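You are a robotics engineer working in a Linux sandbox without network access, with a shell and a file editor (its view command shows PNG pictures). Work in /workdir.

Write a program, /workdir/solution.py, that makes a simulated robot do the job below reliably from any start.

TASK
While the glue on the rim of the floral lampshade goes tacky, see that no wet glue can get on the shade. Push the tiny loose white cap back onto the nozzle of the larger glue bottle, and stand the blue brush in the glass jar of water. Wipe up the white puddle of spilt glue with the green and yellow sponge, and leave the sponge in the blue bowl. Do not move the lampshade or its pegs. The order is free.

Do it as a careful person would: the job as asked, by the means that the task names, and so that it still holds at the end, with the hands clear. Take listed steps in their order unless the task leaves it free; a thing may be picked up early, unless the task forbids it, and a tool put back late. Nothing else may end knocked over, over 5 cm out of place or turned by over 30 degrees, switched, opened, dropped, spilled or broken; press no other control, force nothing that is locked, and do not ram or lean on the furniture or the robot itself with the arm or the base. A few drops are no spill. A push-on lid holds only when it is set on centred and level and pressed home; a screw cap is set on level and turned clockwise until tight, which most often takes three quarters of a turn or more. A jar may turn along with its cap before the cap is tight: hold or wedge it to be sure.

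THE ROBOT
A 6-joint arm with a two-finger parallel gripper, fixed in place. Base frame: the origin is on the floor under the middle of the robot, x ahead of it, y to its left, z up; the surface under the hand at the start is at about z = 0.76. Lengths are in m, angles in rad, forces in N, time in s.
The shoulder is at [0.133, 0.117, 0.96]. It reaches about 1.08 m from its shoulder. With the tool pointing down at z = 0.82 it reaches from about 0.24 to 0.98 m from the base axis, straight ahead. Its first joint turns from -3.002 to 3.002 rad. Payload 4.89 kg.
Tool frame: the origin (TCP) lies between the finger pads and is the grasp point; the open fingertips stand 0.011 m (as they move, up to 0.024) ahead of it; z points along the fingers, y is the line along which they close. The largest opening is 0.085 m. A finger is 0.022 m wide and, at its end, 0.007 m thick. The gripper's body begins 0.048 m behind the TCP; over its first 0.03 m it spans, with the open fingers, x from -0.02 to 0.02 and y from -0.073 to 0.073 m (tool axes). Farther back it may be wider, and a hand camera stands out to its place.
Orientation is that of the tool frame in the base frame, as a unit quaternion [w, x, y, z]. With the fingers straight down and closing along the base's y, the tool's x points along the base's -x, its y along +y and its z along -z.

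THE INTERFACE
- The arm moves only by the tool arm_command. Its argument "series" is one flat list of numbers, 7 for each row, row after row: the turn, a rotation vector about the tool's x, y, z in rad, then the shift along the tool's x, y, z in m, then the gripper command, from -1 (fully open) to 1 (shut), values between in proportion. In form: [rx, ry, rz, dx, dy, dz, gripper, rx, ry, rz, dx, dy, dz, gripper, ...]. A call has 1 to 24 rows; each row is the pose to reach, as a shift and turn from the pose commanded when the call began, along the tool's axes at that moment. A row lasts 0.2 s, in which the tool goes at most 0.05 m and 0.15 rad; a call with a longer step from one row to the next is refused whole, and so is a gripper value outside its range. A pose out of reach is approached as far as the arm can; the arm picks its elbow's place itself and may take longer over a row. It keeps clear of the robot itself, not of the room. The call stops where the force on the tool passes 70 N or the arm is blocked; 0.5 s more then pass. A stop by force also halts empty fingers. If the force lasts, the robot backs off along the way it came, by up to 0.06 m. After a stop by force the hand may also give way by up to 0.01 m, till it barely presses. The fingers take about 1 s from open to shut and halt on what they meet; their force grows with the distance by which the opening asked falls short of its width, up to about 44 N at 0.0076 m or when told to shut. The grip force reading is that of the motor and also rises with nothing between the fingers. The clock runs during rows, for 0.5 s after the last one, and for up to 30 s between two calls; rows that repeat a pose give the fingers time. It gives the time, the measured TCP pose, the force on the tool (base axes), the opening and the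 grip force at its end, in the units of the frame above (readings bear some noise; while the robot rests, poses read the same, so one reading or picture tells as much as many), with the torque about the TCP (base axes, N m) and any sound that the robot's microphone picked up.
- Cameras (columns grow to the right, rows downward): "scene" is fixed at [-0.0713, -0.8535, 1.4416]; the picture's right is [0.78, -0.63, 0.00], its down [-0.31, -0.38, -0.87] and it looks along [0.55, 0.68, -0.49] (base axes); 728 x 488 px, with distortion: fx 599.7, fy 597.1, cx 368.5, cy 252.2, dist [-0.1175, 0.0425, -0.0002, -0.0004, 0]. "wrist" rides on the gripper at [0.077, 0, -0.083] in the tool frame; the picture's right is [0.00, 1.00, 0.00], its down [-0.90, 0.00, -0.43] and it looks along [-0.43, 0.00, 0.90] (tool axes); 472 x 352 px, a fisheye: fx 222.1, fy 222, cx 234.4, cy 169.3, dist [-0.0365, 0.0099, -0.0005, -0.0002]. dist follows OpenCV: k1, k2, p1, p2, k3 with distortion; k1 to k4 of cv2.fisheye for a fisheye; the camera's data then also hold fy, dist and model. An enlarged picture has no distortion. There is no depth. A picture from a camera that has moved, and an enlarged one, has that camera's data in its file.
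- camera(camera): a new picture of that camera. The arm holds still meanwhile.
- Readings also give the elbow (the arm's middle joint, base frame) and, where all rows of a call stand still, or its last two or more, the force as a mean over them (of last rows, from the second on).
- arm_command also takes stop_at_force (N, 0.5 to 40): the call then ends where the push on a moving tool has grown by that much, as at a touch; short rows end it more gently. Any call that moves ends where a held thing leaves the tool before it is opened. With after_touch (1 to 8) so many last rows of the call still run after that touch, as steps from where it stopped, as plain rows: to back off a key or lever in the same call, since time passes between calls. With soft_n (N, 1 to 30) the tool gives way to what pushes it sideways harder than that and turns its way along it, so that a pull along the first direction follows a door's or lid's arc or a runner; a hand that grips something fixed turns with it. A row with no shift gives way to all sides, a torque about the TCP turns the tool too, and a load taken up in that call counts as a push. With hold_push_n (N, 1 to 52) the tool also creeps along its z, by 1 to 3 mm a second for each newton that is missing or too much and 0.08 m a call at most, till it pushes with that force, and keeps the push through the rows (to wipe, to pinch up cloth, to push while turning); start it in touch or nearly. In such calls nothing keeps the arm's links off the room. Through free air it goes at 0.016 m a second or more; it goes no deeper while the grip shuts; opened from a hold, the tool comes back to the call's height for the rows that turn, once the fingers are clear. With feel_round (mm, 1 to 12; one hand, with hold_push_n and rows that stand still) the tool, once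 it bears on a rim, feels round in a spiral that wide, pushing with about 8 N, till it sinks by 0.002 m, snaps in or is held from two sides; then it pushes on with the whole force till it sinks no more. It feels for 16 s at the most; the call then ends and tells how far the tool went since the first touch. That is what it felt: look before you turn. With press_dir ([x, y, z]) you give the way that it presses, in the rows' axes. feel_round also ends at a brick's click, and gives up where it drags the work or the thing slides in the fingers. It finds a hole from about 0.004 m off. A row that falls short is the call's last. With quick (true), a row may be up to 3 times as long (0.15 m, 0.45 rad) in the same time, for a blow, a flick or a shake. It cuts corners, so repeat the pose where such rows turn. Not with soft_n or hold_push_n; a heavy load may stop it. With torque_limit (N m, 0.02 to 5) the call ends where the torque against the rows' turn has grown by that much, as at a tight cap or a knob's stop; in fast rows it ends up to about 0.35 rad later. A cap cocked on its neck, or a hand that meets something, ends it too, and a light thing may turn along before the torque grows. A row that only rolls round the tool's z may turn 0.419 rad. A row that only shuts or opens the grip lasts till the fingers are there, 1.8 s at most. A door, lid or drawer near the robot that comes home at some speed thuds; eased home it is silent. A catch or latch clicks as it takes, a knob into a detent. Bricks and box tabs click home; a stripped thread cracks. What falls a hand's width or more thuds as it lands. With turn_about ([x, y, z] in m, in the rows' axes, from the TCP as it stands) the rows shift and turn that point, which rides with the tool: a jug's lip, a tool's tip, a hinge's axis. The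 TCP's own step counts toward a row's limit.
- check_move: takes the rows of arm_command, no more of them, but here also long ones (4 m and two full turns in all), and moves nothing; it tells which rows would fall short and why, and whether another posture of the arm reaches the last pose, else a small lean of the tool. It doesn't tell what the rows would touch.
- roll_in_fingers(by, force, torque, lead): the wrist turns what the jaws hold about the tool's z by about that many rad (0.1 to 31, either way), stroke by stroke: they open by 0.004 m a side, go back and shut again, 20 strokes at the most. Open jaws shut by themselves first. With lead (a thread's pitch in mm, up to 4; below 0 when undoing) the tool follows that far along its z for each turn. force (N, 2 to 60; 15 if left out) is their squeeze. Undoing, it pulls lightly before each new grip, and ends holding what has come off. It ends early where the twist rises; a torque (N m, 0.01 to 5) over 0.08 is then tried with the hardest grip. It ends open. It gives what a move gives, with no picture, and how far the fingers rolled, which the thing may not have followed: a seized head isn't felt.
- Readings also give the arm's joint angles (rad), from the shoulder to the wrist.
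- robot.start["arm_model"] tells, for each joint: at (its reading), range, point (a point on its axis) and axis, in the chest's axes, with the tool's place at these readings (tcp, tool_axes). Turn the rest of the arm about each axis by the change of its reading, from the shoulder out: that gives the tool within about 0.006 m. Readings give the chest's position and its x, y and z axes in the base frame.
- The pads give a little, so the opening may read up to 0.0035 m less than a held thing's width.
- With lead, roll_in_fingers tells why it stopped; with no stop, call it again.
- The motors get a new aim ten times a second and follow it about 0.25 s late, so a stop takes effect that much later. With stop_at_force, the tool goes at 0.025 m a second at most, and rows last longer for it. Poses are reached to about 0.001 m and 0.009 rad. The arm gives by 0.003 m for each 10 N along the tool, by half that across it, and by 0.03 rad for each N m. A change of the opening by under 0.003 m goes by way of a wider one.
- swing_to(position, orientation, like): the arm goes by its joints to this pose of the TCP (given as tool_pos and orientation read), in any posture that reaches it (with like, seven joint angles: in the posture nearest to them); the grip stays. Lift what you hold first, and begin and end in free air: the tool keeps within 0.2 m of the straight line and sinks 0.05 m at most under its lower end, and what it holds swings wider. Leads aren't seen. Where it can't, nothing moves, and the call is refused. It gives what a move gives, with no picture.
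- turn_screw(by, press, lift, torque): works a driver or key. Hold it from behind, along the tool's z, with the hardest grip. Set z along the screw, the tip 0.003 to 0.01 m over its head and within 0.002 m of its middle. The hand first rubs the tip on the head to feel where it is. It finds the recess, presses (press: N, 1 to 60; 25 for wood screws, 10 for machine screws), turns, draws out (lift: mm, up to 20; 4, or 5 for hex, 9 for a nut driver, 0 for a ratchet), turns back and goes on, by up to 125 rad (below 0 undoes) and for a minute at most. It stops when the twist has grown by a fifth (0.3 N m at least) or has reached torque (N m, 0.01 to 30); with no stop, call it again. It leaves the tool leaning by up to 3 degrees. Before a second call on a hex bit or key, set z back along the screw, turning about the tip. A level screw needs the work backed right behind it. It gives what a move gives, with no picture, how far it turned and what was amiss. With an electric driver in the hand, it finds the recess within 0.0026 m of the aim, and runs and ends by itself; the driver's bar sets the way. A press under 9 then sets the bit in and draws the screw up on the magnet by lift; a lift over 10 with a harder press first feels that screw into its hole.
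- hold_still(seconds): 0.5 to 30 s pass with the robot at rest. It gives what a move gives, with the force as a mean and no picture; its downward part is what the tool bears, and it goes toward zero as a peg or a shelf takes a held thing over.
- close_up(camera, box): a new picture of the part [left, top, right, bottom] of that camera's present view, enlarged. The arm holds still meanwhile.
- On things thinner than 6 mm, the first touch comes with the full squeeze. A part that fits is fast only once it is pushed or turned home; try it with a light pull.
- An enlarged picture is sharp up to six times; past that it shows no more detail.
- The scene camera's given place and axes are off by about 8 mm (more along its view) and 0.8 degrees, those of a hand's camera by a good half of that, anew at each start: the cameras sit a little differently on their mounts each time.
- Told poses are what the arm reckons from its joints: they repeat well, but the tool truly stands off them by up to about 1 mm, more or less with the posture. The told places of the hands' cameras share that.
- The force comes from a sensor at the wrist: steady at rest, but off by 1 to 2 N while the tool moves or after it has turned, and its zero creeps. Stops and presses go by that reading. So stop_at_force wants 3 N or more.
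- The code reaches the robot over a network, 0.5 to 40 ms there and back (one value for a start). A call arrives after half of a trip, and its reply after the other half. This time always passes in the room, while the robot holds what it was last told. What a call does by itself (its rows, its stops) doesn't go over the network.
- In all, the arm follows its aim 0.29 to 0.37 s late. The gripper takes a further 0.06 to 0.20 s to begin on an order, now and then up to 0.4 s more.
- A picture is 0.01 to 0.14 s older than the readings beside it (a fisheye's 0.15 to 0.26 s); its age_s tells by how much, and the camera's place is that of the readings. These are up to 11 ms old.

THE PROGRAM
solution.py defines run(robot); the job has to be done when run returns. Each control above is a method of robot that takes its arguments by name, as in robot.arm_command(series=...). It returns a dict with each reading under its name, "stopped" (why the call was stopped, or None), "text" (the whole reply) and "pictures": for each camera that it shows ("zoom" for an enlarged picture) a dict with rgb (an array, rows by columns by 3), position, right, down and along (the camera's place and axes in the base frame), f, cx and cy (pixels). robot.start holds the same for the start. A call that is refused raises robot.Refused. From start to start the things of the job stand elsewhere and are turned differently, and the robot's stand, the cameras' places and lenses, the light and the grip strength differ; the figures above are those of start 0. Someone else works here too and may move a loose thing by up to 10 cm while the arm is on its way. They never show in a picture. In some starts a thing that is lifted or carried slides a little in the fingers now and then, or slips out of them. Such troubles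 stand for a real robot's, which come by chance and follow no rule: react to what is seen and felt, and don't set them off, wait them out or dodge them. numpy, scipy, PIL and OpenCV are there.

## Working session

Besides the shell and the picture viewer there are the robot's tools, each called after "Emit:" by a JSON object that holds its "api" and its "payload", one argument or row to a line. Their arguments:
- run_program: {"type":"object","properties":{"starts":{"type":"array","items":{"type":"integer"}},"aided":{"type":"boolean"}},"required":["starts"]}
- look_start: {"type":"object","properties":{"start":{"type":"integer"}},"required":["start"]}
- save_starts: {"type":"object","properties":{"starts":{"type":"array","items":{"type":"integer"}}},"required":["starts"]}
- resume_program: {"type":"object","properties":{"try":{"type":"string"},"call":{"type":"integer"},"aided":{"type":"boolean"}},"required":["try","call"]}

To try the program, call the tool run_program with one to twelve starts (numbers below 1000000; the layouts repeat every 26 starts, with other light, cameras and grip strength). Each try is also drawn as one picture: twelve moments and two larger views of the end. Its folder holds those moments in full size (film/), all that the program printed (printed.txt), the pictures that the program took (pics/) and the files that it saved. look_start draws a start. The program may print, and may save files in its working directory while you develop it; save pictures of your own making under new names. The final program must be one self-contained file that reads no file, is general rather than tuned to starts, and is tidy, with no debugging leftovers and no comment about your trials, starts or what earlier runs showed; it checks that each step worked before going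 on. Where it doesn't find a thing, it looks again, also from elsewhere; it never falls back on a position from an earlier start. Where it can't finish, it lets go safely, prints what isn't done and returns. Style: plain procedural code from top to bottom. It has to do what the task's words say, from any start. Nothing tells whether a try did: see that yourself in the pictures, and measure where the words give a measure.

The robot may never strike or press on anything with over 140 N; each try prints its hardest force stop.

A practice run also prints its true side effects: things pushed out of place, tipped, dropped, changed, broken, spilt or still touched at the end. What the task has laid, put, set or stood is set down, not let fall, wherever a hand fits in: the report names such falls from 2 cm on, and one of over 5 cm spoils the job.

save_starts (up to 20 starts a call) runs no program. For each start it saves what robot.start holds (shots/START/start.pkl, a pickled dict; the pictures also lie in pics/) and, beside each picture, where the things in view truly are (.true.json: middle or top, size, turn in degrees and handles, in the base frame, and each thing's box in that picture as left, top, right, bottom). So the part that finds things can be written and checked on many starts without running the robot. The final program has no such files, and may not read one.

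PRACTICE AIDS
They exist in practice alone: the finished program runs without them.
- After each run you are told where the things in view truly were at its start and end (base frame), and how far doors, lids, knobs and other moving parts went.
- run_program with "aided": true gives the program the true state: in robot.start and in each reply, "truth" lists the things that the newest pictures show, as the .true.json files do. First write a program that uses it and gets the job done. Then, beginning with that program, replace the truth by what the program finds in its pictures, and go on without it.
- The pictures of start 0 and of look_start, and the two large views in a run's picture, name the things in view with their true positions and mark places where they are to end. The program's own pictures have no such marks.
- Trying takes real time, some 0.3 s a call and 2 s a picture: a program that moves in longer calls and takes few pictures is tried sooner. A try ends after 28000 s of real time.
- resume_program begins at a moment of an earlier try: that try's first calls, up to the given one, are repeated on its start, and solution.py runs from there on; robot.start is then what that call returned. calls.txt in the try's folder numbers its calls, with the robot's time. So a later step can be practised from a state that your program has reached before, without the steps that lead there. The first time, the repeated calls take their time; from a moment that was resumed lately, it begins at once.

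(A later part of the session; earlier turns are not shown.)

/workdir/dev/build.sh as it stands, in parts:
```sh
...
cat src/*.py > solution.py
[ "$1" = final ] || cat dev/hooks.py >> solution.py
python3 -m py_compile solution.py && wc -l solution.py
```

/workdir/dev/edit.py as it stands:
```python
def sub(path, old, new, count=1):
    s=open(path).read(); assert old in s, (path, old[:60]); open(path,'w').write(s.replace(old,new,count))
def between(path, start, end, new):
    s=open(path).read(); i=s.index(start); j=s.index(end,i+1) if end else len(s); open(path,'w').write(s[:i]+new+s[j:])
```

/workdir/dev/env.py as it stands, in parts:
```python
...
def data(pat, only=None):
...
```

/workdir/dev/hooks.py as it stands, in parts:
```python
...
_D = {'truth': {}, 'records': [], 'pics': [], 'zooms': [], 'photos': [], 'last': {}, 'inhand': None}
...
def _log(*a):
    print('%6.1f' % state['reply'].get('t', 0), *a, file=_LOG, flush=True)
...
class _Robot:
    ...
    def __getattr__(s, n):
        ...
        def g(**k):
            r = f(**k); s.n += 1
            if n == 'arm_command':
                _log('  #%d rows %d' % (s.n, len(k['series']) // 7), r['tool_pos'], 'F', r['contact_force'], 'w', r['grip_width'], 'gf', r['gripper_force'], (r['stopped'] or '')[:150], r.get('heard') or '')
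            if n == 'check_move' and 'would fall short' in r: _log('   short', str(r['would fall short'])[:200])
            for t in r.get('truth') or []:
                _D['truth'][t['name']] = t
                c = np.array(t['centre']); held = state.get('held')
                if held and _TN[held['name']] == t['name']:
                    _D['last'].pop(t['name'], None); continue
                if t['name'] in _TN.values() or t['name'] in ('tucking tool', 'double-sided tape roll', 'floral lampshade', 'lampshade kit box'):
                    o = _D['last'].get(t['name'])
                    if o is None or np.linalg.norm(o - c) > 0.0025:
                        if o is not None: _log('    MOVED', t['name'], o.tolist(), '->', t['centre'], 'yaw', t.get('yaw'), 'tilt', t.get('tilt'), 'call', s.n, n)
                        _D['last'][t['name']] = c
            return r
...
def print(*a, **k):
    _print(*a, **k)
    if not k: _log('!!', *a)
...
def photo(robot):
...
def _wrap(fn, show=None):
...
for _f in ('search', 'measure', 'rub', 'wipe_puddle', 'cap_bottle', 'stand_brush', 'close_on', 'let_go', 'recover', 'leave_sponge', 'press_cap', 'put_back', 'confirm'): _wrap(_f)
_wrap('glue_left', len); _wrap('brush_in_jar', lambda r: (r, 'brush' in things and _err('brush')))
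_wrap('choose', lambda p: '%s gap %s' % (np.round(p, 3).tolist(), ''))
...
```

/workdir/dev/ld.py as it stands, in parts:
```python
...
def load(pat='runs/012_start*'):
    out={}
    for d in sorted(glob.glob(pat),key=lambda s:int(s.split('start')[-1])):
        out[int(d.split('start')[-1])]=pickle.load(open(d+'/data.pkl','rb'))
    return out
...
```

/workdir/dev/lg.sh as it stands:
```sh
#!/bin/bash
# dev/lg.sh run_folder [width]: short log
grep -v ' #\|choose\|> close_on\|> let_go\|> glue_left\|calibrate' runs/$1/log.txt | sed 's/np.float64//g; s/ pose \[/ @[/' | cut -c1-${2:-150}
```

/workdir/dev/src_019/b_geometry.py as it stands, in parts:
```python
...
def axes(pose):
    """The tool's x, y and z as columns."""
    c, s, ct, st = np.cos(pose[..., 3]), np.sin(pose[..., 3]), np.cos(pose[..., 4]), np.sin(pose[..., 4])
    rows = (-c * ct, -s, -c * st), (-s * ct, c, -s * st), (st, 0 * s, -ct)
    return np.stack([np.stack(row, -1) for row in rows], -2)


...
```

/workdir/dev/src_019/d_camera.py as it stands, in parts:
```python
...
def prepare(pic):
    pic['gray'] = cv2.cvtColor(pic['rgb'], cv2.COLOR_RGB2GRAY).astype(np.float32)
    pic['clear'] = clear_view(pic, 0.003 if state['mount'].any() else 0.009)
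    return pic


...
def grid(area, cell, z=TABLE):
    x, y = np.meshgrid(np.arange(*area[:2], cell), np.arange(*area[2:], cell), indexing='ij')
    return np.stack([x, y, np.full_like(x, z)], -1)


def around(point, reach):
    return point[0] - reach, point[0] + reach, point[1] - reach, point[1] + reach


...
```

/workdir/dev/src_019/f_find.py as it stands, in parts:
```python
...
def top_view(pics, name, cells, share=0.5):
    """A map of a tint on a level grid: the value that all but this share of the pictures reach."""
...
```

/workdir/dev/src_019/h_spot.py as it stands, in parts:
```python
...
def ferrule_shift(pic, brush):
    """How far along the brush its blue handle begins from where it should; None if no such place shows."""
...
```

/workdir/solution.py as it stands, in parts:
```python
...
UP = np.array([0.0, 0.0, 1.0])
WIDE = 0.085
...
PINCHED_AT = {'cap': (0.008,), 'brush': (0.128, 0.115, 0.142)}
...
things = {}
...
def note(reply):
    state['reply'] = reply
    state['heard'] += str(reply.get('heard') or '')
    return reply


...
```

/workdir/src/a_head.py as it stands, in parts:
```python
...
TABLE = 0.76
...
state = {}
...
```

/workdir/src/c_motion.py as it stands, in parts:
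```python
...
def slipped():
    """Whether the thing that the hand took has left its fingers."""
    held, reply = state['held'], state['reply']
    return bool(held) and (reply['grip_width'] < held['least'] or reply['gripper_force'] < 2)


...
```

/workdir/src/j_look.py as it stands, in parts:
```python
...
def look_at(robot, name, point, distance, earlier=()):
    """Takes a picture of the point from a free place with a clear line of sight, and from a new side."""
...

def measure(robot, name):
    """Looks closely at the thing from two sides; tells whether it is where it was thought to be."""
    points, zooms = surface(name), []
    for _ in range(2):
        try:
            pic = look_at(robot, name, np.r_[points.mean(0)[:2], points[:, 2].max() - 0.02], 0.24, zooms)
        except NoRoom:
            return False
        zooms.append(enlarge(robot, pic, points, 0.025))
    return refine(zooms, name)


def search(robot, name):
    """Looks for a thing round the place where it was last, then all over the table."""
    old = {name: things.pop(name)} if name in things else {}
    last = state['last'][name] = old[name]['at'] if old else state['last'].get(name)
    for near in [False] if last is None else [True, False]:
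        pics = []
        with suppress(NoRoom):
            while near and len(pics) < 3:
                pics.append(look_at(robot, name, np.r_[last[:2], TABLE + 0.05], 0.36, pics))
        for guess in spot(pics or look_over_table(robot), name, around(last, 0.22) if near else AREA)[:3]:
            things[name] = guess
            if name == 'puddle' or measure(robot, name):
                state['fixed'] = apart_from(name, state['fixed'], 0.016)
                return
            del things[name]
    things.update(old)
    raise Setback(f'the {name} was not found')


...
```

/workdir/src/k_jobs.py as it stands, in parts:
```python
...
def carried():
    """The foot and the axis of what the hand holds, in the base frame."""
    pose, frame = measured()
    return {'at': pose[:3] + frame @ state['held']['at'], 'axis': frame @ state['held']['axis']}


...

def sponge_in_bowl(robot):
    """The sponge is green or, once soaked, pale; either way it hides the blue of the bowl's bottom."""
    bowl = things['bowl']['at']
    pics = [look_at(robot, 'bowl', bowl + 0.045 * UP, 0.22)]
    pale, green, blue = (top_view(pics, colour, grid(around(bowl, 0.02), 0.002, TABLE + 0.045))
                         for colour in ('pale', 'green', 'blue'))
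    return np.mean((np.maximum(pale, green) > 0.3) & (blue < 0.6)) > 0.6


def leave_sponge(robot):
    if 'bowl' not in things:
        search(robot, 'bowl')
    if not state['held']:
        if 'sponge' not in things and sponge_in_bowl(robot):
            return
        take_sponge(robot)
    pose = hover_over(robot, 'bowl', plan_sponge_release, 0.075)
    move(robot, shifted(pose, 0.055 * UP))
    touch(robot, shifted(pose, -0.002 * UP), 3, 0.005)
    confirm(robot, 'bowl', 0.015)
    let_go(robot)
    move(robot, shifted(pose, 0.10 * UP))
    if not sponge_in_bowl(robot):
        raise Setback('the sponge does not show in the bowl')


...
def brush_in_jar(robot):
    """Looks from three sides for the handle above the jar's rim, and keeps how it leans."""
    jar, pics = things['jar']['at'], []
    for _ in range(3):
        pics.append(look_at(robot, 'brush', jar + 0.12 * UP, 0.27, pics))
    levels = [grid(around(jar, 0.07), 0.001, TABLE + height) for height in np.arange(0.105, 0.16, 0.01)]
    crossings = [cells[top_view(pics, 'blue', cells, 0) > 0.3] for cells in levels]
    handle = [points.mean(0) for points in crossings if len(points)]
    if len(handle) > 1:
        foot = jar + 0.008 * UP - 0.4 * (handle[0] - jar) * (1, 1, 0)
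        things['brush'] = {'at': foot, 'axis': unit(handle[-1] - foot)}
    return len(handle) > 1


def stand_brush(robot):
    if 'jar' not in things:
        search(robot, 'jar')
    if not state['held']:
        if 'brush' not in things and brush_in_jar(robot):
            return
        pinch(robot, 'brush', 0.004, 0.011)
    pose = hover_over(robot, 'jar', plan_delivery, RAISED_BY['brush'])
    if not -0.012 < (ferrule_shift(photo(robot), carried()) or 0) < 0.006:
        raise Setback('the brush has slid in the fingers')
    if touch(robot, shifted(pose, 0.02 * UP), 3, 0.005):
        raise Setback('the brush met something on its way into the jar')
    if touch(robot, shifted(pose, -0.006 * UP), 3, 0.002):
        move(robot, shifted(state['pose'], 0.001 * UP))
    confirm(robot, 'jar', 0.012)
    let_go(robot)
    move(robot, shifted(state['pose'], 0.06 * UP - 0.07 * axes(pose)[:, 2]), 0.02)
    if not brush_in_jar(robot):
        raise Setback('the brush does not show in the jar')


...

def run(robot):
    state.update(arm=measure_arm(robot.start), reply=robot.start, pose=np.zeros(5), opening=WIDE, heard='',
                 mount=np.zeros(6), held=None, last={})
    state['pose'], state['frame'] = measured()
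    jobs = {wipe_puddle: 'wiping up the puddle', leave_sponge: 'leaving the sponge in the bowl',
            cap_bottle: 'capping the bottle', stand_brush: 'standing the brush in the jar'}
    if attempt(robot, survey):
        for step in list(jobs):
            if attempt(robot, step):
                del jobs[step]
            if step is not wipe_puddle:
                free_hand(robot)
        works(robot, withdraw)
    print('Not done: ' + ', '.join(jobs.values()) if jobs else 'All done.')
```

```bash
cd /workdir; cat > dev/t17.py <<'E'
exec(open('/workdir/dev/env.py').read())
from PIL import Image
ims=[]
for s,D in data('runs/01[789]_start*'):
    state['gain']=D['gain']; r=[]
    ph=[p for p in D['photos'] if p['held'] and p['held']['name']=='brush' and p['pose'][4]<-0.6 and p['pose'][2]>0.97]
    for p in ph[:1]:
        F=axes(p['pose']); h=p['held']; prepare(p)
        piv=h['at']+0.128*h['axis']
        for d in (0,10,-10,20,-20):
            R=Rotation.from_rotvec([0,np.radians(d),0]).as_matrix()
            v=ferrule_shift(p,{'at':p['pose'][:3]+F@(piv+R@(h['at']-piv)),'axis':F@R@h['axis']}); r.append('x' if v is None else '%.0f'%(v*1000))
        ims.append(p['rgb'][30:300,195:275])
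    b=np.r_[D['truth']['water bowl']['centre'][:2],TABLE]; e=[]
    for p in sorted(D['pics'],key=lambda p:np.linalg.norm(p['position']-b))[:4]:
        pale, green, blue = (top_view([p], c, grid(around(b, 0.02), 0.002, TABLE + 0.045)) for c in ('pale', 'green', 'blue'))
        e.append('%.2f'%np.mean((np.maximum(pale, green) > 0.3) & (blue < 0.6)))
    print(s,'/'.join(r),'tilt %.0f'%np.degrees(ph[0]['pose'][4]) if ph else '', 'empty bowl',*e)
Image.fromarray(sheet(ims,10) if 0 else np.vstack([np.hstack(ims[:9]),np.hstack(ims[9:18])])).resize((1260,945)).save('dev/m.png')
E
python3 dev/t17.py
```

```text
1 -7/0/-19/4/-27 tilt -50 empty bowl 0.00 0.00 0.00 0.05
2 x/x/x/x/x tilt -70 empty bowl 0.00 0.52 0.34 0.01
3 -1/0/-5/-1/-12 tilt -80 empty bowl 0.00 0.00 0.95 0.31
3 -1/0/-4/-1/-11 tilt -80 empty bowl 0.00 0.95 0.00 0.35
4 -4/-4/-6/-6/-12 tilt -80 empty bowl 0.00 0.00 0.00 0.00
5 -6/2/-18/6/-27 tilt -49 empty bowl 0.00 0.00 0.05 0.19
6 -7/1/-19/5/x tilt -50 empty bowl 0.00 0.00 0.48 0.26
7 -6/2/-19/6/-27 tilt -50 empty bowl 0.00 0.00 0.00 0.78
8 -6/2/-19/6/-27 tilt -50 empty bowl 0.00 0.00 0.00 0.00
9 0/5/-8/7/-22 tilt -60 empty bowl 0.00 0.00 0.00 0.00
10 -7/1/-20/6/-27 tilt -50 empty bowl 0.00 0.00 0.00 0.00
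11 0/6/-12/10/-27 tilt -50 empty bowl 0.00 0.00 0.00 0.00
12 0/7/-12/11/-27 tilt -50 empty bowl 0.08 0.00 0.11 0.00
13 1/7/-10/11/-27 tilt -50 empty bowl 0.03 0.00 0.00 0.01
14 -1/4/-10/6/-25 tilt -60 empty bowl 0.00 0.00 0.00 0.79
15 0/7/-12/11/-27 tilt -50 empty bowl 0.00 0.00 0.01 0.00
22 -6/2/-19/7/-27 tilt -50 empty bowl 0.00 0.00 0.23 0.34
24   empty bowl 0.00 0.00 0.05 0.00
24   empty bowl 0.00 0.00 0.02 0.00
24 0/0/-4/-1/-11 tilt -80 empty bowl 0.00 0.00 0.04 0.00
25 -7/1/-19/5/-27 tilt -50 empty bowl 0.00 0.00 0.02 0.01
25 -6/1/-18/5/-27 tilt -50 empty bowl 0.00 0.00 0.00 0.00
```

View /workdir/dev/m.png

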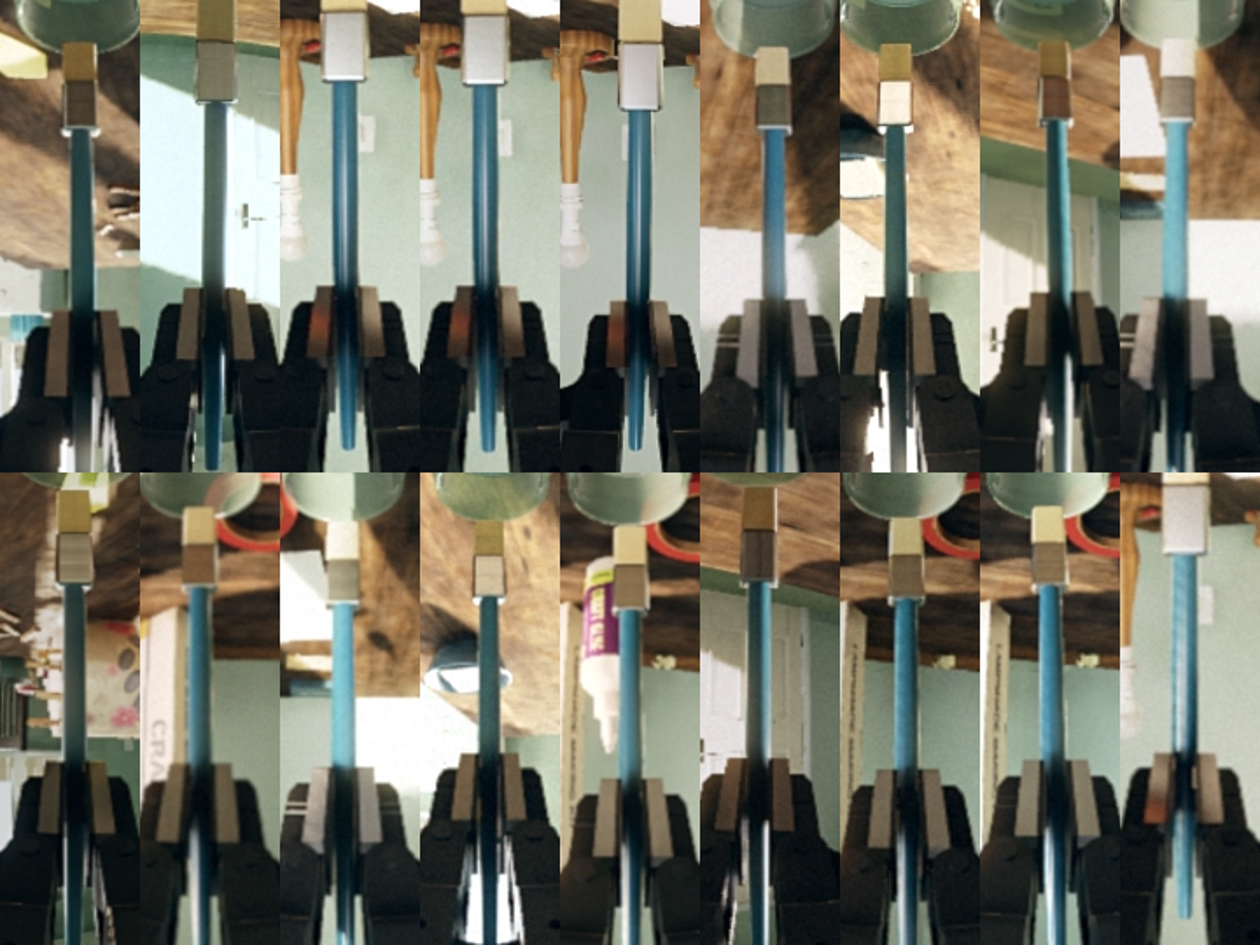

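```bash
cd /workdir; ls shots | sort -n | tr '\n' ' '; python3 - <<'E'
import sys; sys.path.insert(0,'dev')
from edit import *
sub('src/k_jobs.py',"if not -0.012 < (ferrule_shift(photo(robot), carried()) or 0) < 0.006:","if not -0.010 < (ferrule_shift(photo(robot), carried()) or 0) < 0.007:")
between('src/k_jobs.py','def sponge_in_bowl','def leave_sponge','''def sponge_in_bowl(robot):
    """The sponge is green or, once soaked, pale; either way it hides the blue of the bowl's bottom."""
    bowl = things['bowl']['at']
    pics, cells = look_round(robot, 'bowl', bowl + 0.045 * UP, 0.22, 2), grid(around(bowl, 0.02), 0.002, TABLE + 0.045)
    light = np.maximum(top_view(pics, 'pale', cells), top_view(pics, 'green', cells))
    return np.mean((light > 0.3) & (top_view(pics, 'blue', cells, 1) < 0.6)) > 0.6


''')
sub('src/k_jobs.py','''    jar, pics = things['jar']['at'], []
    for _ in range(3):
        pics.append(look_at(robot, 'brush', jar + 0.12 * UP, 0.27, pics))
''','''    jar = things['jar']['at']
    pics = look_round(robot, 'brush', jar + 0.12 * UP, 0.27, 3)
''')
sub('src/j_look.py','def measure(robot','''def look_round(robot, name, point, distance, count):
    pics = []
    for _ in range(count):
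        pics.append(look_at(robot, name, point, distance, pics))
    return pics


def measure(robot''')
sub('src/j_look.py','''            while near and len(pics) < 3:
                pics.append(look_at(robot, name, np.r_[last[:2], TABLE + 0.05], 0.36, pics))
''','''            pics = look_round(robot, name, np.r_[last[:2], TABLE + 0.05], 0.36, 3) if near else []
''')
sub('dev/hooks.py',"                _D['truth'][t['name']] = t\n","""                _D['truth'][t['name']] = t
                if t['name'] == 'peg lever':
                    key = tuple(np.round(np.array(t['pivot']) / 0.02).astype(int)); o = _D.setdefault('pegs', {}).get(key)
                    if o is not None and (abs(o['now'] - t['now']) > 0.5 or np.abs(np.array(o['pivot']) - t['pivot']).max() > 0.0015): _log('    PEG', o['pivot'], o['now'], '->', t['pivot'], t['now'], s.n)
                    _D['pegs'][key] = t
""")
sub('dev/hooks.py',"_wrap('glue_left', len);","_wrap('glue_left', len); _wrap('sponge_in_bowl', str); _wrap('set_down');")
sub('dev/hooks.py',"def run(robot):\n    try:","""import sys as _sys
_F = []
_follow = follow
def follow(robot, poses, **o):
    h = state['held']; callers = [_sys._getframe(i).f_code.co_name for i in (1, 2, 3)]
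    for f in list(_F):
        if f[0] == 'drop' and h and h['name'] == f[1] and f[2] in callers and (len(poses) > 2):
            _F.remove(f); _follow(robot, poses[:max(1, int(len(poses) * float(f[3])))], **o)
            robot.arm_command(series=[0] * 6 + [1 - 2 * min(state['reply']['grip_width'] + 0.022, WIDE) / WIDE])
            note(robot.arm_command(series=[0] * 6 + [1 - 2 * state['opening'] / WIDE])); _log('FAULT', f, state['pose'], 'slipped', slipped())
            return 'the thing has left the fingers'
        if f[0] == 'weak' and o.get('stop_at_force') == 22:
            _F.remove(f); _log('FAULT', f); return 'force'
    return _follow(robot, poses, **o)
_hover = hover_over
def hover_over(robot, name, plan, lift):
    h = state['held']
    for f in list(_F):
        if f[0] == 'moved' and f[1] == name:
            _F.remove(f); things[name] = dict(things[name], at=things[name]['at'] + (float(f[2]), float(f[3]), 0)); _log('FAULT', f)
        if f[0] == 'slide' and h and f[1] == h['name']:
            _F.remove(f); piv = h['at'] + PINCHED_AT[h['name']][0] * h['axis']; R = Rotation.from_rotvec([0, np.radians(float(f[4])), 0]).as_matrix()
            h['at'], h['axis'] = piv + R @ (h['at'] - piv) + (float(f[2]), 0, float(f[3])), R @ h['axis']; _log('FAULT', f)
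    return _hover(robot, name, plan, lift)
def run(robot):
    _F.extend(f.split(',') for f in globals().get('_FAULTS', {}).get(round(float(robot.start['pictures']['scene']['position'][0]), 4), []))
    try:""")
open('dev/faults.py','w').write('''import sys,pickle
F={}
for a in sys.argv[1:]:
    s,*fs=a.split(':'); F[round(float(pickle.load(open(f'/workdir/shots/{s}/start.pkl','rb'))['pictures']['scene']['position'][0]),4)]=fs
assert len(F)==len(sys.argv)-1
open('/workdir/solution.py','a').write(f'\\n_FAULTS = {F!r}\\n')
''')
E
dev/build.sh; python3 dev/faults.py 16:drop,cap,travel,0.5 17:drop,brush,travel,0.5:weak 18:drop,sponge,leave_sponge,0.5:slide,brush,0,0,20 19:moved,bottle,0.0,0.07:moved,jar,-0.07,0.03:moved,bowl,0.06,0.05:moved,sponge,-0.06,0.04:moved,cap,-0.05,0.05 20:slide,cap,0.006,0,0:drop,brush,touch,0.6 21:drop,cap,set_cap_on,0.2:drop,sponge,rub,0.5; tail -1 solution.py
```

```text
0 1 2 3 4 5 6 7 8 9 10 11 12 13 14 15 16 17 18 19 20 21 22 23 24 25 1337 solution.py
_FAULTS = {-0.2968: ['drop,cap,travel,0.5'], 0.6585: ['drop,brush,travel,0.5', 'weak'], 0.6955: ['drop,sponge,leave_sponge,0.5', 'slide,brush,0,0,20'], 0.8447: ['moved,bottle,0.0,0.07', 'moved,jar,-0.07,0.03', 'moved,bowl,0.06,0.05', 'moved,sponge,-0.06,0.04', 'moved,cap,-0.05,0.05'], 1.0148: ['slide,cap,0.006,0,0', 'drop,brush,touch,0.6'], -0.2075: ['drop,cap,set_cap_on,0.2', 'drop,sponge,rub,0.5']}
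```

Emit:
{"api": "run_program", "payload": {
  "starts": [16,17,18,19,20,21],
  "aided": true
}}

```text
start 16: the program ran to its end; ended at 355 s after 284 calls; force stops 0; side effects: none; picture: runs/020_start16/film.png
truly, at the start (base frame, m): glue nozzle middle [0.715, -0.534, 0.919], turned 172.0 degrees; glue brush middle [0.413, -0.244, 0.764], turned -70.0 degrees; brush jar middle [0.56, -0.27, 0.805], turned -90.0 degrees; sponge middle [0.57, -0.48, 0.776]; water bowl middle [0.364, -0.602, 0.783], turned -102.0 degrees; light bulb middle [0.865, 0.1, 1.087], turned -90.0 degrees; shade ring middle [0.865, 0.1, 1.03], turned -90.0 degrees; lining panel middle [0.635, 0.0, 0.76], turned -86.0 degrees; double-sided tape roll middle [0.65, -0.18, 0.766], turned -90.0 degrees; lamp switch middle [0.815, 0.1, 0.796], turned to -11.0 degrees (shut -11.0, open 11.0); wooden lamp base middle [0.865, 0.1, 0.909], turned -90.0 degrees
truly, at the end (base frame, m): glue nozzle middle [0.715, -0.534, 0.919], turned 172.0 degrees; glue brush middle [0.56, -0.271, 0.858], turned 107.0 degrees; brush jar middle [0.56, -0.27, 0.805], turned -90.0 degrees; sponge middle [0.365, -0.603, 0.79]; water bowl middle [0.364, -0.602, 0.783], turned -102.0 degrees; nozzle cap middle [0.715, -0.534, 0.934], turned -74.0 degrees; tucking tool middle [0.636, -0.381, 0.765], turned -65.0 degrees; double-sided tape roll middle [0.65, -0.18, 0.766], turned -90.0 degrees
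truly, parts that move: lamp switch turns from -11 (shut) to 11 (open) degrees: -11 at the start, -11 to -11 on the way, -11 at the end; kit box lid turns from 0 (shut) to 170 (open) degrees: 0 at the start, 0 to 0 on the way, 0 at the end; peg lever turns from 0 (shut) to 15 (open) degrees: 7.3 at the start, 7.3 to 7.3 on the way, 7.3 at the end; peg lever turns from 0 (shut) to 15 (open) degrees: 7.3 at the start, 7.3 to 7.3 on the way, 7.3 at the end; peg lever turns from 0 (shut) to 15 (open) degrees: 7.3 at the start, 7.3 to 7.3 on the way, 7.3 at the end; peg lever turns from 0 (shut) to 15 (open) degrees: -0 at the start, -0 to -0 on the way, -0 at the end; peg lever turns from 0 (shut) to 15 (open) degrees: 7.3 at the start, 7.3 to 7.3 on the way, 7.3 at the end; peg lever turns from 0 (shut) to 15 (open) degrees: -0 at the start, -0 to -0 on the way, -0 at the end
Setback: a move ended early: the thing has left the fingers
All done.

start 17: the program ran to its end; ended at 371 s after 301 calls; force stops 0; side effects: none; picture: runs/020_start17/film.png
truly, at the start (base frame, m): glue nozzle middle [0.816, -0.479, 0.919], turned -160.0 degrees; glue brush middle [0.442, -0.171, 0.764], turned 142.0 degrees; brush jar middle [0.592, -0.206, 0.805], turned 15.0 degrees; sponge middle [0.62, -0.43, 0.776]; water bowl middle [0.416, -0.74, 0.783], turned -7.0 degrees; tucking tool middle [0.686, -0.332, 0.765], turned -65.0 degrees
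truly, at the end (base frame, m): glue nozzle middle [0.817, -0.479, 0.919], turned -160.0 degrees; glue brush middle [0.578, -0.192, 0.846], turned -46.0 degrees; brush jar middle [0.592, -0.206, 0.805], turned 15.0 degrees; sponge middle [0.417, -0.742, 0.79]; water bowl middle [0.416, -0.74, 0.783], turned -7.0 degrees; nozzle cap middle [0.817, -0.479, 0.934], turned -89.0 degrees; tucking tool middle [0.686, -0.332, 0.765], turned -65.0 degrees
truly, parts that move: peg lever turns from 0 (shut) to 15 (open) degrees: 7.3 at the start, 7.3 to 7.3 on the way, 7.3 at the end; peg lever turns from 0 (shut) to 15 (open) degrees: 7.3 at the start, 7.3 to 7.3 on the way, 7.3 at the end; peg lever turns from 0 (shut) to 15 (open) degrees: 7.3 at the start, 7.3 to 7.3 on the way, 7.3 at the end; peg lever turns from 0 (shut) to 15 (open) degrees: -0 at the start, -0 to -0 on the way, -0 at the end; peg lever turns from 0 (shut) to 15 (open) degrees: -0 at the start, -0 to -0 on the way, -0 at the end; peg lever turns from 0 (shut) to 15 (open) degrees: 7.3 at the start, 7.3 to 7.3 on the way, 7.3 at the end; kit box lid turns from 0 (shut) to 170 (open) degrees: 0 at the start, 0 to 0 on the way, 0 at the end; peg lever turns from 0 (shut) to 15 (open) degrees: 7.3 at the start, 7.3 to 7.3 on the way, 7.3 at the end
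Setback: a move ended early: the thing has left the fingers
All done.

start 18: the program ran to its end; ended at 419 s after 334 calls; force stops 0; side effects: none; picture: runs/020_start18/film.png
truly, at the start (base frame, m): glue nozzle middle [0.724, -0.328, 0.919], turned 81.0 degrees; glue brush middle [0.393, -0.358, 0.764], turned 68.0 degrees; brush jar middle [0.56, -0.27, 0.805], turned -90.0 degrees; sponge middle [0.57, -0.48, 0.776]; water bowl middle [0.393, -0.626, 0.783], turned -20.0 degrees; tucking tool middle [0.636, -0.381, 0.765], turned -65.0 degrees; large glue bottle middle [0.724, -0.328, 0.834], turned 81.0 degrees; nozzle cap middle [0.7, -0.45, 0.774], turned -90.0 degrees; double-sided tape roll middle [0.65, -0.18, 0.766], turned -90.0 degrees
truly, at the end (base frame, m): glue nozzle middle [0.724, -0.328, 0.919], turned 81.0 degrees; glue brush middle [0.56, -0.267, 0.858], turned -106.0 degrees; brush jar middle [0.56, -0.27, 0.805], turned -90.0 degrees; sponge middle [0.394, -0.626, 0.791]; water bowl middle [0.393, -0.626, 0.783], turned -20.0 degrees; nozzle cap middle [0.724, -0.328, 0.934], turned -91.0 degrees; large glue bottle middle [0.724, -0.328, 0.834], turned 81.0 degrees; tucking tool middle [0.636, -0.381, 0.765], turned -65.0 degrees; double-sided tape roll middle [0.65, -0.18, 0.766], turned -90.0 degrees
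truly, parts that move: kit box lid turns from 0 (shut) to 170 (open) degrees: 0 at the start, 0 to 0 on the way, 0 at the end; peg lever turns from 0 (shut) to 15 (open) degrees: 7.3 at the start, 7.3 to 7.3 on the way, 7.3 at the end; peg lever turns from 0 (shut) to 15 (open) degrees: 7.3 at the start, 7.3 to 7.3 on the way, 7.3 at the end; peg lever turns from 0 (shut) to 15 (open) degrees: 7.3 at the start, 7.3 to 7.3 on the way, 7.3 at the end; peg lever turns from 0 (shut) to 15 (open) degrees: 7.3 at the start, 7.3 to 7.3 on the way, 7.3 at the end; peg lever turns from 0 (shut) to 15 (open) degrees: -0 at the start, -0 to -0 on the way, -0 at the end; lamp switch turns from -11 (shut) to 11 (open) degrees: -11 at the start, -11 to -11 on the way, -11 at the end; peg lever turns from 0 (shut) to 15 (open) degrees: 7.3 at the start, 7.3 to 7.3 on the way, 7.3 at the end
Setback: a move ended early: the thing has left the fingers
Setback: a move ended early: the thing has left the fingers
Setback: the brush has slid in the fingers
Setback: the brush has slid in the fingers
All done.

start 19: the program ran to its end; ended at 866 s after 764 calls; force stops 0; side effects: none; picture: runs/020_start19/film.png
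truly, at the start (base frame, m): glue nozzle middle [0.72, -0.341, 0.919], turned -144.0 degrees; glue brush middle [0.333, -0.216, 0.764], turned 78.0 degrees; brush jar middle [0.51, -0.27, 0.805], turned -90.0 degrees; sponge middle [0.52, -0.48, 0.776]; water bowl middle [0.299, -0.775, 0.783], turned -43.0 degrees; tucking tool middle [0.586, -0.381, 0.765], turned -65.0 degrees
truly, at the end (base frame, m): glue nozzle middle [0.72, -0.341, 0.919], turned -144.0 degrees; glue brush middle [0.53, -0.27, 0.846], turned -180.0 degrees; brush jar middle [0.51, -0.27, 0.805], turned -90.0 degrees; sponge middle [0.3, -0.776, 0.79]; water bowl middle [0.299, -0.775, 0.783], turned -43.0 degrees; nozzle cap middle [0.72, -0.341, 0.933], turned -89.0 degrees; large glue bottle middle [0.72, -0.341, 0.834], turned -144.0 degrees; tucking tool middle [0.586, -0.381, 0.765], turned -65.0 degrees; double-sided tape roll middle [0.6, -0.18, 0.766], turned -90.0 degrees
truly, parts that move: kit box lid turns from 0 (shut) to 170 (open) degrees: 0 at the start, 0 to 0 on the way, 0 at the end; peg lever turns from 0 (shut) to 15 (open) degrees: 7.3 at the start, 7.3 to 7.3 on the way, 7.3 at the end; peg lever turns from 0 (shut) to 15 (open) degrees: 7.3 at the start, 7.3 to 7.3 on the way, 7.3 at the end; peg lever turns from 0 (shut) to 15 (open) degrees: -0 at the start, -0 to -0 on the way, -0 at the end; peg lever turns from 0 (shut) to 15 (open) degrees: 7.3 at the start, 7.3 to 7.3 on the way, 7.3 at the end; peg lever turns from 0 (shut) to 15 (open) degrees: 7.3 at the start, 7.3 to 7.3 on the way, 7.3 at the end; lamp switch turns from -11 (shut) to 11 (open) degrees: -11 at the start, -11 to -11 on the way, -11 at the end; peg lever turns from 0 (shut) to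 15 (open) degrees: -0 at the start, -0 to -0 on the way, -0 at the end
Setback: the cap was not found
Setback: the cap was not found
All done.

start 20: the program ran to its end; ended at 447 s after 369 calls; force stops 0; side effects: none; picture: runs/020_start20/film.png
truly, at the start (base frame, m): glue nozzle middle [0.752, -0.356, 0.919], turned -79.0 degrees; glue brush middle [0.465, -0.296, 0.764], turned -72.0 degrees; brush jar middle [0.56, -0.27, 0.805], turned -90.0 degrees; sponge middle [0.547, -0.726, 0.776]; water bowl middle [0.454, -0.48, 0.783], turned -179.0 degrees; light bulb middle [0.865, 0.1, 1.087], turned -90.0 degrees; shade ring middle [0.865, 0.1, 1.03], turned -90.0 degrees; lining panel middle [0.635, 0.0, 0.76], turned -86.0 degrees; lamp switch middle [0.815, 0.1, 0.796], turned to -11.0 degrees (shut -11.0, open 11.0); wooden lamp base middle [0.865, 0.1, 0.909], turned -90.0 degrees; swing tag middle [0.61, 0.19, 0.76], turned -10.0 degrees; double-sided tape roll middle [0.65, -0.18, 0.766], turned -90.0 degrees
truly, at the end (base frame, m): glue nozzle middle [0.752, -0.357, 0.919], turned -77.0 degrees; glue brush middle [0.551, -0.251, 0.846], turned -69.0 degrees; brush jar middle [0.56, -0.27, 0.805], turned -90.0 degrees; sponge middle [0.454, -0.481, 0.79]; water bowl middle [0.454, -0.48, 0.783], turned -179.0 degrees; nozzle cap middle [0.752, -0.357, 0.934], turned -77.0 degrees; large glue bottle middle [0.752, -0.357, 0.834], turned -77.0 degrees; tucking tool middle [0.636, -0.381, 0.765], turned -65.0 degrees; double-sided tape roll middle [0.65, -0.18, 0.766], turned -90.0 degrees
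truly, parts that move: lamp switch turns from -11 (shut) to 11 (open) degrees: -11 at the start, -11 to -11 on the way, -11 at the end; kit box lid turns from 0 (shut) to 170 (open) degrees: 0 at the start, 0 to 0 on the way, 0 at the end; peg lever turns from 0 (shut) to 15 (open) degrees: 7.3 at the start, 7.3 to 7.3 on the way, 7.3 at the end; peg lever turns from 0 (shut) to 15 (open) degrees: 7.3 at the start, 7.3 to 7.3 on the way, 7.3 at the end; peg lever turns from 0 (shut) to 15 (open) degrees: 7.3 at the start, 7.3 to 7.3 on the way, 7.3 at the end; peg lever turns from 0 (shut) to 15 (open) degrees: 7.3 at the start, 7.3 to 7.3 on the way, 7.3 at the end; peg lever turns from 0 (shut) to 15 (open) degrees: -0 at the start, -0 to -0 on the way, -0 at the end; peg lever turns from 0 (shut) to 15 (open) degrees: 7.3 at the start, 7.3 to 7.3 on the way, 7.3 at the end
Setback: the cap met the nozzle off centre
Setback: the cap met the nozzle off centre
Setback: the brush is not where it was
Setback: a move ended early: the thing has left the fingers
Setback: a move ended early: the thing has left the fingers
All done.

start 21: the program ran to its end; ended at 352 s after 286 calls; force stops 0; side effects: none; picture: runs/020_start21/film.png
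truly, at the start (base frame, m): glue nozzle middle [0.706, -0.335, 0.919], turned -68.0 degrees; glue brush middle [0.236, -0.259, 0.764], turned 108.0 degrees; brush jar middle [0.51, -0.27, 0.805], turned -90.0 degrees; sponge middle [0.52, -0.48, 0.776]; water bowl middle [0.32, -0.73, 0.783], turned -111.0 degrees
truly, at the end (base frame, m): glue nozzle middle [0.706, -0.335, 0.919], turned -68.0 degrees; glue brush middle [0.504, -0.247, 0.854], turned -75.0 degrees; brush jar middle [0.51, -0.27, 0.805], turned -90.0 degrees; sponge middle [0.321, -0.733, 0.79]; water bowl middle [0.32, -0.73, 0.783], turned -111.0 degrees; nozzle cap middle [0.706, -0.335, 0.934], turned -108.0 degrees; large glue bottle middle [0.706, -0.335, 0.834], turned -68.0 degrees; tucking tool middle [0.586, -0.382, 0.765], turned -65.0 degrees; double-sided tape roll middle [0.6, -0.18, 0.766], turned -90.0 degrees
truly, parts that move: kit box lid turns from 0 (shut) to 170 (open) degrees: 0 at the start, 0 to 0 on the way, 0 at the end; peg lever turns from 0 (shut) to 15 (open) degrees: 7.3 at the start, 7.3 to 7.3 on the way, 7.3 at the end; peg lever turns from 0 (shut) to 15 (open) degrees: 7.3 at the start, 7.3 to 7.3 on the way, 7.3 at the end; peg lever turns from 0 (shut) to 15 (open) degrees: 7.3 at the start, 7.3 to 7.3 on the way, 7.3 at the end; peg lever turns from 0 (shut) to 15 (open) degrees: 7.3 at the start, 7.3 to 7.3 on the way, 7.3 at the end; peg lever turns from 0 (shut) to 15 (open) degrees: -0 at the start, -0 to -0 on the way, -0 at the end; lamp switch turns from -11 (shut) to 11 (open) degrees: -11 at the start, -11 to -11 on the way, -11 at the end; peg lever turns from 0 (shut) to 15 (open) degrees: -0 at the start, -0 to -0 on the way, -0 at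 the end
Setback: a move ended early: the thing has left the fingers
Setback: a move ended early: the thing has left the fingers
All done.
```

```bash
cd /workdir; dev/lg.sh 020_start19 135 | grep -v 'in hand\|> confirm'; echo; dev/lg.sh 020_start16 170 | sed -n '/> cap_bottle/,/> stand_brush/p'
```

```text
  78.3 things {'bottle': (0.21, 'err [-1.4, -0.8]'), 'jar': (0.54, 'err [-0.2, -0.5]'), 'bowl': (0.61, 'err [0.2, -1.5]'), 'sponge': (-
  78.3 > wipe_puddle
 109.4 FAULT ['moved', 'sponge', '-0.06', '0.04']
 112.5 refine sponge 1 True None err [-6.0, 3.0] @[0.46, -0.44, 0.89, -1.57, 0.0] cpu 0.0
 114.8 refine sponge 1 True None err [-0.0, 1.0] @[0.51, -0.48, 0.89, -1.57, 0.0] cpu 0.0
 119.9 refine sponge 1 True None err [1.0, 2.0] @[0.52, -0.48, 0.79, -1.57, 0.0] cpu 0.0
 123.1 > rub
 179.7 < glue_left 0 cpu 0.2
 179.7 > leave_sponge
 179.7 FAULT ['moved', 'bowl', '0.06', '0.05']
 182.8 refine bowl 1 False [0.01] err [60.2, 48.5] @[0.36, -0.73, 0.87, -1.57, 0.0] cpu 0.2
 182.8 > measure bowl
 190.2 refine bowl 2 False [0.07 0.05] err [60.2, 48.5] @[0.33, -0.72, 0.96, -3.4, -0.35] cpu 0.5
 190.2 > search bowl
 202.9 > measure bowl
 210.5 refine bowl 2 True [0.94 0.92] err [-0.4, 0.2] @[0.31, -0.8, 0.96, -1.31, -0.35] cpu 0.4
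 213.3 refine bowl 1 True [0.93] err [0.7, 0.1] @[0.3, -0.78, 0.87, -1.31, 0.0] cpu 0.2
 220.2 refine bowl 1 True [0.92] err [0.9, -0.1] @[0.3, -0.78, 0.81, -1.31, 0.0] cpu 0.2
 223.2 > sponge_in_bowl
 230.3 < sponge_in_bowl True cpu 0.2
 230.3 > cap_bottle
 230.3 > measure bottle
 239.9 refine bottle 2 True [0.88 0.57] err [-0.1, -0.8] @[0.71, -0.33, 1.08, -1.31, -0.35] cpu 0.7
 241.8 FAULT ['moved', 'cap', '-0.05', '0.05']
 245.0 refine cap 1 False [0.17] err [-51.1, 48.8] @[0.6, -0.4, 0.86, -1.31, 0.0] cpu 0.3
 245.0 > measure cap
 252.5 refine cap 2 False [0.29 0.13] err [-51.1, 48.8] @[0.62, -0.4, 0.93, -3.14, -0.35] cpu 3.3
 252.5 > search cap
 267.4 > measure cap
 280.4 refine cap 2 False [0.28 0.85] err [-1.2, -1.2] @[0.64, -0.44, 0.93, -1.31, -0.35] cpu 3.5
 280.4 > measure cap
 298.6 refine cap 2 False [0.37 0.17] err [-105.1, 161.1] @[0.54, -0.36, 0.9, 1.57, -0.7] cpu 3.3
 298.6 > measure cap
 309.4 refine cap 2 False [0.34 0.37] err [-57.0, 64.6] @[0.63, -0.4, 0.91, -0.26, 0.0] cpu 3.8
 390.7 > measure cap
 410.2 refine cap 2 False [0.32 0.87] err [-1.7, -1.7] @[0.63, -0.45, 0.93, 0.0, -0.35] cpu 3.6
 410.2 > measure cap
 422.3 refine cap 2 False [0.27 0.39] err [-73.5, -311.7] @[0.58, -0.72, 0.91, 1.57, 0.0] cpu 4.0
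 422.3 > measure cap
 435.5 refine cap 2 False [0.38 0.39] err [225.1, -128.5] @[0.84, -0.52, 0.9, -1.05, -0.7] cpu 3.7
 435.5 !! Setback: the cap was not found
 435.5 > recover
 441.1 > cap_bottle
 441.1 > measure bottle
 449.7 refine bottle 2 True [0.65 0.72] err [-0.2, 0.7] @[0.71, -0.35, 1.08, 0.79, -0.35] cpu 0.7
 453.5 refine cap 1 False [0.25] err [-51.1, 48.8] @[0.6, -0.4, 0.86, 0.79, 0.0] cpu 0.4
 453.5 > measure cap
 461.0 refine cap 2 False [0.15 0.4 ] err [-51.1, 48.8] @[0.59, -0.39, 0.93, -1.05, -0.35] cpu 3.9
 461.0 > search cap
 479.8 > measure cap
 492.6 refine cap 2 False [0.39 0.86] err [-1.1, -0.7] @[0.64, -0.44, 0.93, -1.05, -0.35] cpu 3.7
 492.6 > measure cap
 511.7 refine cap 2 False [0.46 0.1 ] err [-106.4, 158.8] @[0.56, -0.29, 0.92, -2.88, -0.35] cpu 3.7
 511.7 > measure cap
 521.9 refine cap 2 False [0.35 0.39] err [-58.2, 64.2] @[0.61, -0.42, 0.91, -1.05, 0.0] cpu 3.6
 604.3 > measure cap
 624.2 refine cap 2 False [0.37 0.84] err [-2.3, -1.3] @[0.63, -0.45, 0.93, 0.0, -0.35] cpu 3.5
 624.2 > measure cap
 636.4 refine cap 2 False [0.27 0.37] err [-73.9, -311.5] @[0.58, -0.72, 0.91, 1.57, 0.0] cpu 3.5
 636.4 > measure cap
 649.3 refine cap 2 False [0.39 0.34] err [-299.8, 306.9] @[0.33, -0.14, 0.92, -0.26, -0.35] cpu 3.6
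 649.3 !! Setback: the cap was not found
 649.3 > recover
 655.0 > cap_bottle
 655.0 > measure bottle
 663.8 refine bottle 2 True [0.79 0.88] err [-0.7, 0.7] @[0.72, -0.36, 1.08, 1.57, -0.35] cpu 0.5
 667.5 refine cap 1 False [0.28] err [-51.1, 48.8] @[0.6, -0.4, 0.86, 1.57, 0.0] cpu 0.3
 667.5 > measure cap
 674.9 refine cap 2 False [0.28 0.27] err [-51.1, 48.8] @[0.58, -0.4, 0.93, -0.26, -0.35] cpu 3.4
 674.9 > search cap
 693.1 > measure cap
 705.9 refine cap 2 True [0.72 0.48] err [0.6, 0.2] @[0.63, -0.45, 0.93, -0.26, -0.35] cpu 3.6
 711.3 refine cap 1 True [0.91] err [0.1, 1.1] @[0.65, -0.45, 0.86, -0.26, 0.0] cpu 0.3
 717.7 refine cap 1 True [0.88] err [-0.2, 0.8] @[0.65, -0.45, 0.79, -0.26, 0.0] cpu 0.2
 720.2 FAULT ['moved', 'bottle', '0.0', '0.07']
 724.2 refine bottle 1 False [0.14] err [-0.7, 70.7] @[0.72, -0.27, 0.99, -0.79, 0.0] cpu 0.3
 724.2 > measure bottle
 731.6 refine bottle 2 False [0.11 0.09] err [-0.7, 70.7] @[0.71, -0.28, 1.08, 1.05, -0.35] cpu 0.6
 731.6 > search bottle
 743.1 > measure bottle
 751.3 refine bottle 2 True [0.7  0.79] err [0.5, 0.4] @[0.7, -0.34, 1.08, 0.0, -0.35] cpu 0.7
 754.3 refine bottle 1 True [0.85] err [-0.2, 1.1] @[0.72, -0.34, 0.99, 0.0, 0.0] cpu 0.3
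 770.6 > stand_brush
 777.2 refine brush 1 True [0.94] err [1.6, 0.0] @[0.32, -0.26, 0.86, -1.78, 0.7] cpu 0.3
 786.1 refine brush 1 True [0.91] err [1.7, 1.1] @[0.33, -0.26, 0.79, -1.78, 0.7] cpu 0.3
 788.9 FAULT ['moved', 'jar', '-0.07', '0.03']
 794.5 refine jar 1 False [0.19] err [-70.2, 29.5] @[0.45, -0.22, 1.01, -1.83, -0.87] cpu 0.3
 794.5 > measure jar
 803.0 refine jar 2 False [0.1  0.08] err [-70.2, 29.5] @[0.42, -0.24, 0.99, 0.0, -0.35] cpu 0.6
 803.0 > search jar
 819.0 > measure jar
 826.9 refine jar 2 True [0.68 0.73] err [0.2, 0.8] @[0.49, -0.27, 0.99, 0.0, -0.35] cpu 0.6
 830.8 refine jar 1 True [0.85] err [-0.8, 1.0] @[0.49, -0.27, 1.01, 0.0, -0.87] cpu 0.3
 843.6 refine jar 1 True [0.79] err [0.1, 1.3] @[0.49, -0.27, 0.9, -0.0, -0.87] cpu 0.2
 845.0     MOVED glue brush [0.534, -0.27, 0.853] -> [0.53, -0.27, 0.846] yaw -180.0 tilt 59 call 750 arm_command
 846.9 > brush_in_jar
 859.2 < brush_in_jar (True, 'err [9.5, 0.3]') cpu 0.3
 866.4 !! All done.

 194.5 > cap_bottle
 194.5 > measure bottle
 203.8 refine bottle 2 True [0.75 0.58] err [-0.3, -0.3] @[0.71, -0.52, 1.08, -1.57, -0.35] cpu 0.6
 210.9 refine cap 1 True [0.88] err [-0.1, 0.8] @[0.7, -0.45, 0.86, -0.52, -0.17] cpu 0.3
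 216.4 > confirm cap 0.012
 217.4 refine cap 1 True [0.79] err [0.2, 0.4] @[0.7, -0.45, 0.79, -0.52, -0.17] cpu 0.2
 224.4 FAULT ['drop', 'cap', 'travel', '0.5'] [ 0.6972003  -0.44763166  0.9916     -0.52359878 -0.17453293] slipped True
 224.4 !! Setback: a move ended early: the thing has left the fingers
 224.4 > recover
 228.8 > cap_bottle
 228.8 > measure bottle
 235.6 refine bottle 2 True [0.75 0.62] err [0.0, 0.1] @[0.72, -0.52, 1.08, -2.09, -0.35] cpu 0.6
 237.2 > search cap
 248.7 > measure cap
 261.6 refine cap 2 True [0.7 0.7] err [-1.1, 1.0] @[0.69, -0.44, 0.93, -0.79, -0.35] cpu 3.3
 266.9 refine cap 1 True [0.89] err [-0.3, 1.2] @[0.7, -0.45, 0.86, -0.52, -0.17] cpu 0.3
 272.3 > confirm cap 0.012
 273.4 refine cap 1 True [0.79] err [-0.1, 1.0] @[0.7, -0.45, 0.79, -0.52, -0.17] cpu 0.2
 279.8     in hand cap off [0.9, 0.4, -0.4] tilt 0 yaw -74.0 hand [-30.0, -10.0] n 224
 279.8 refine bottle 1 True [0.78] err [0.1, 0.7] @[0.71, -0.53, 0.99, -0.52, -0.18] cpu 0.2
 297.0 > stand_brush
```

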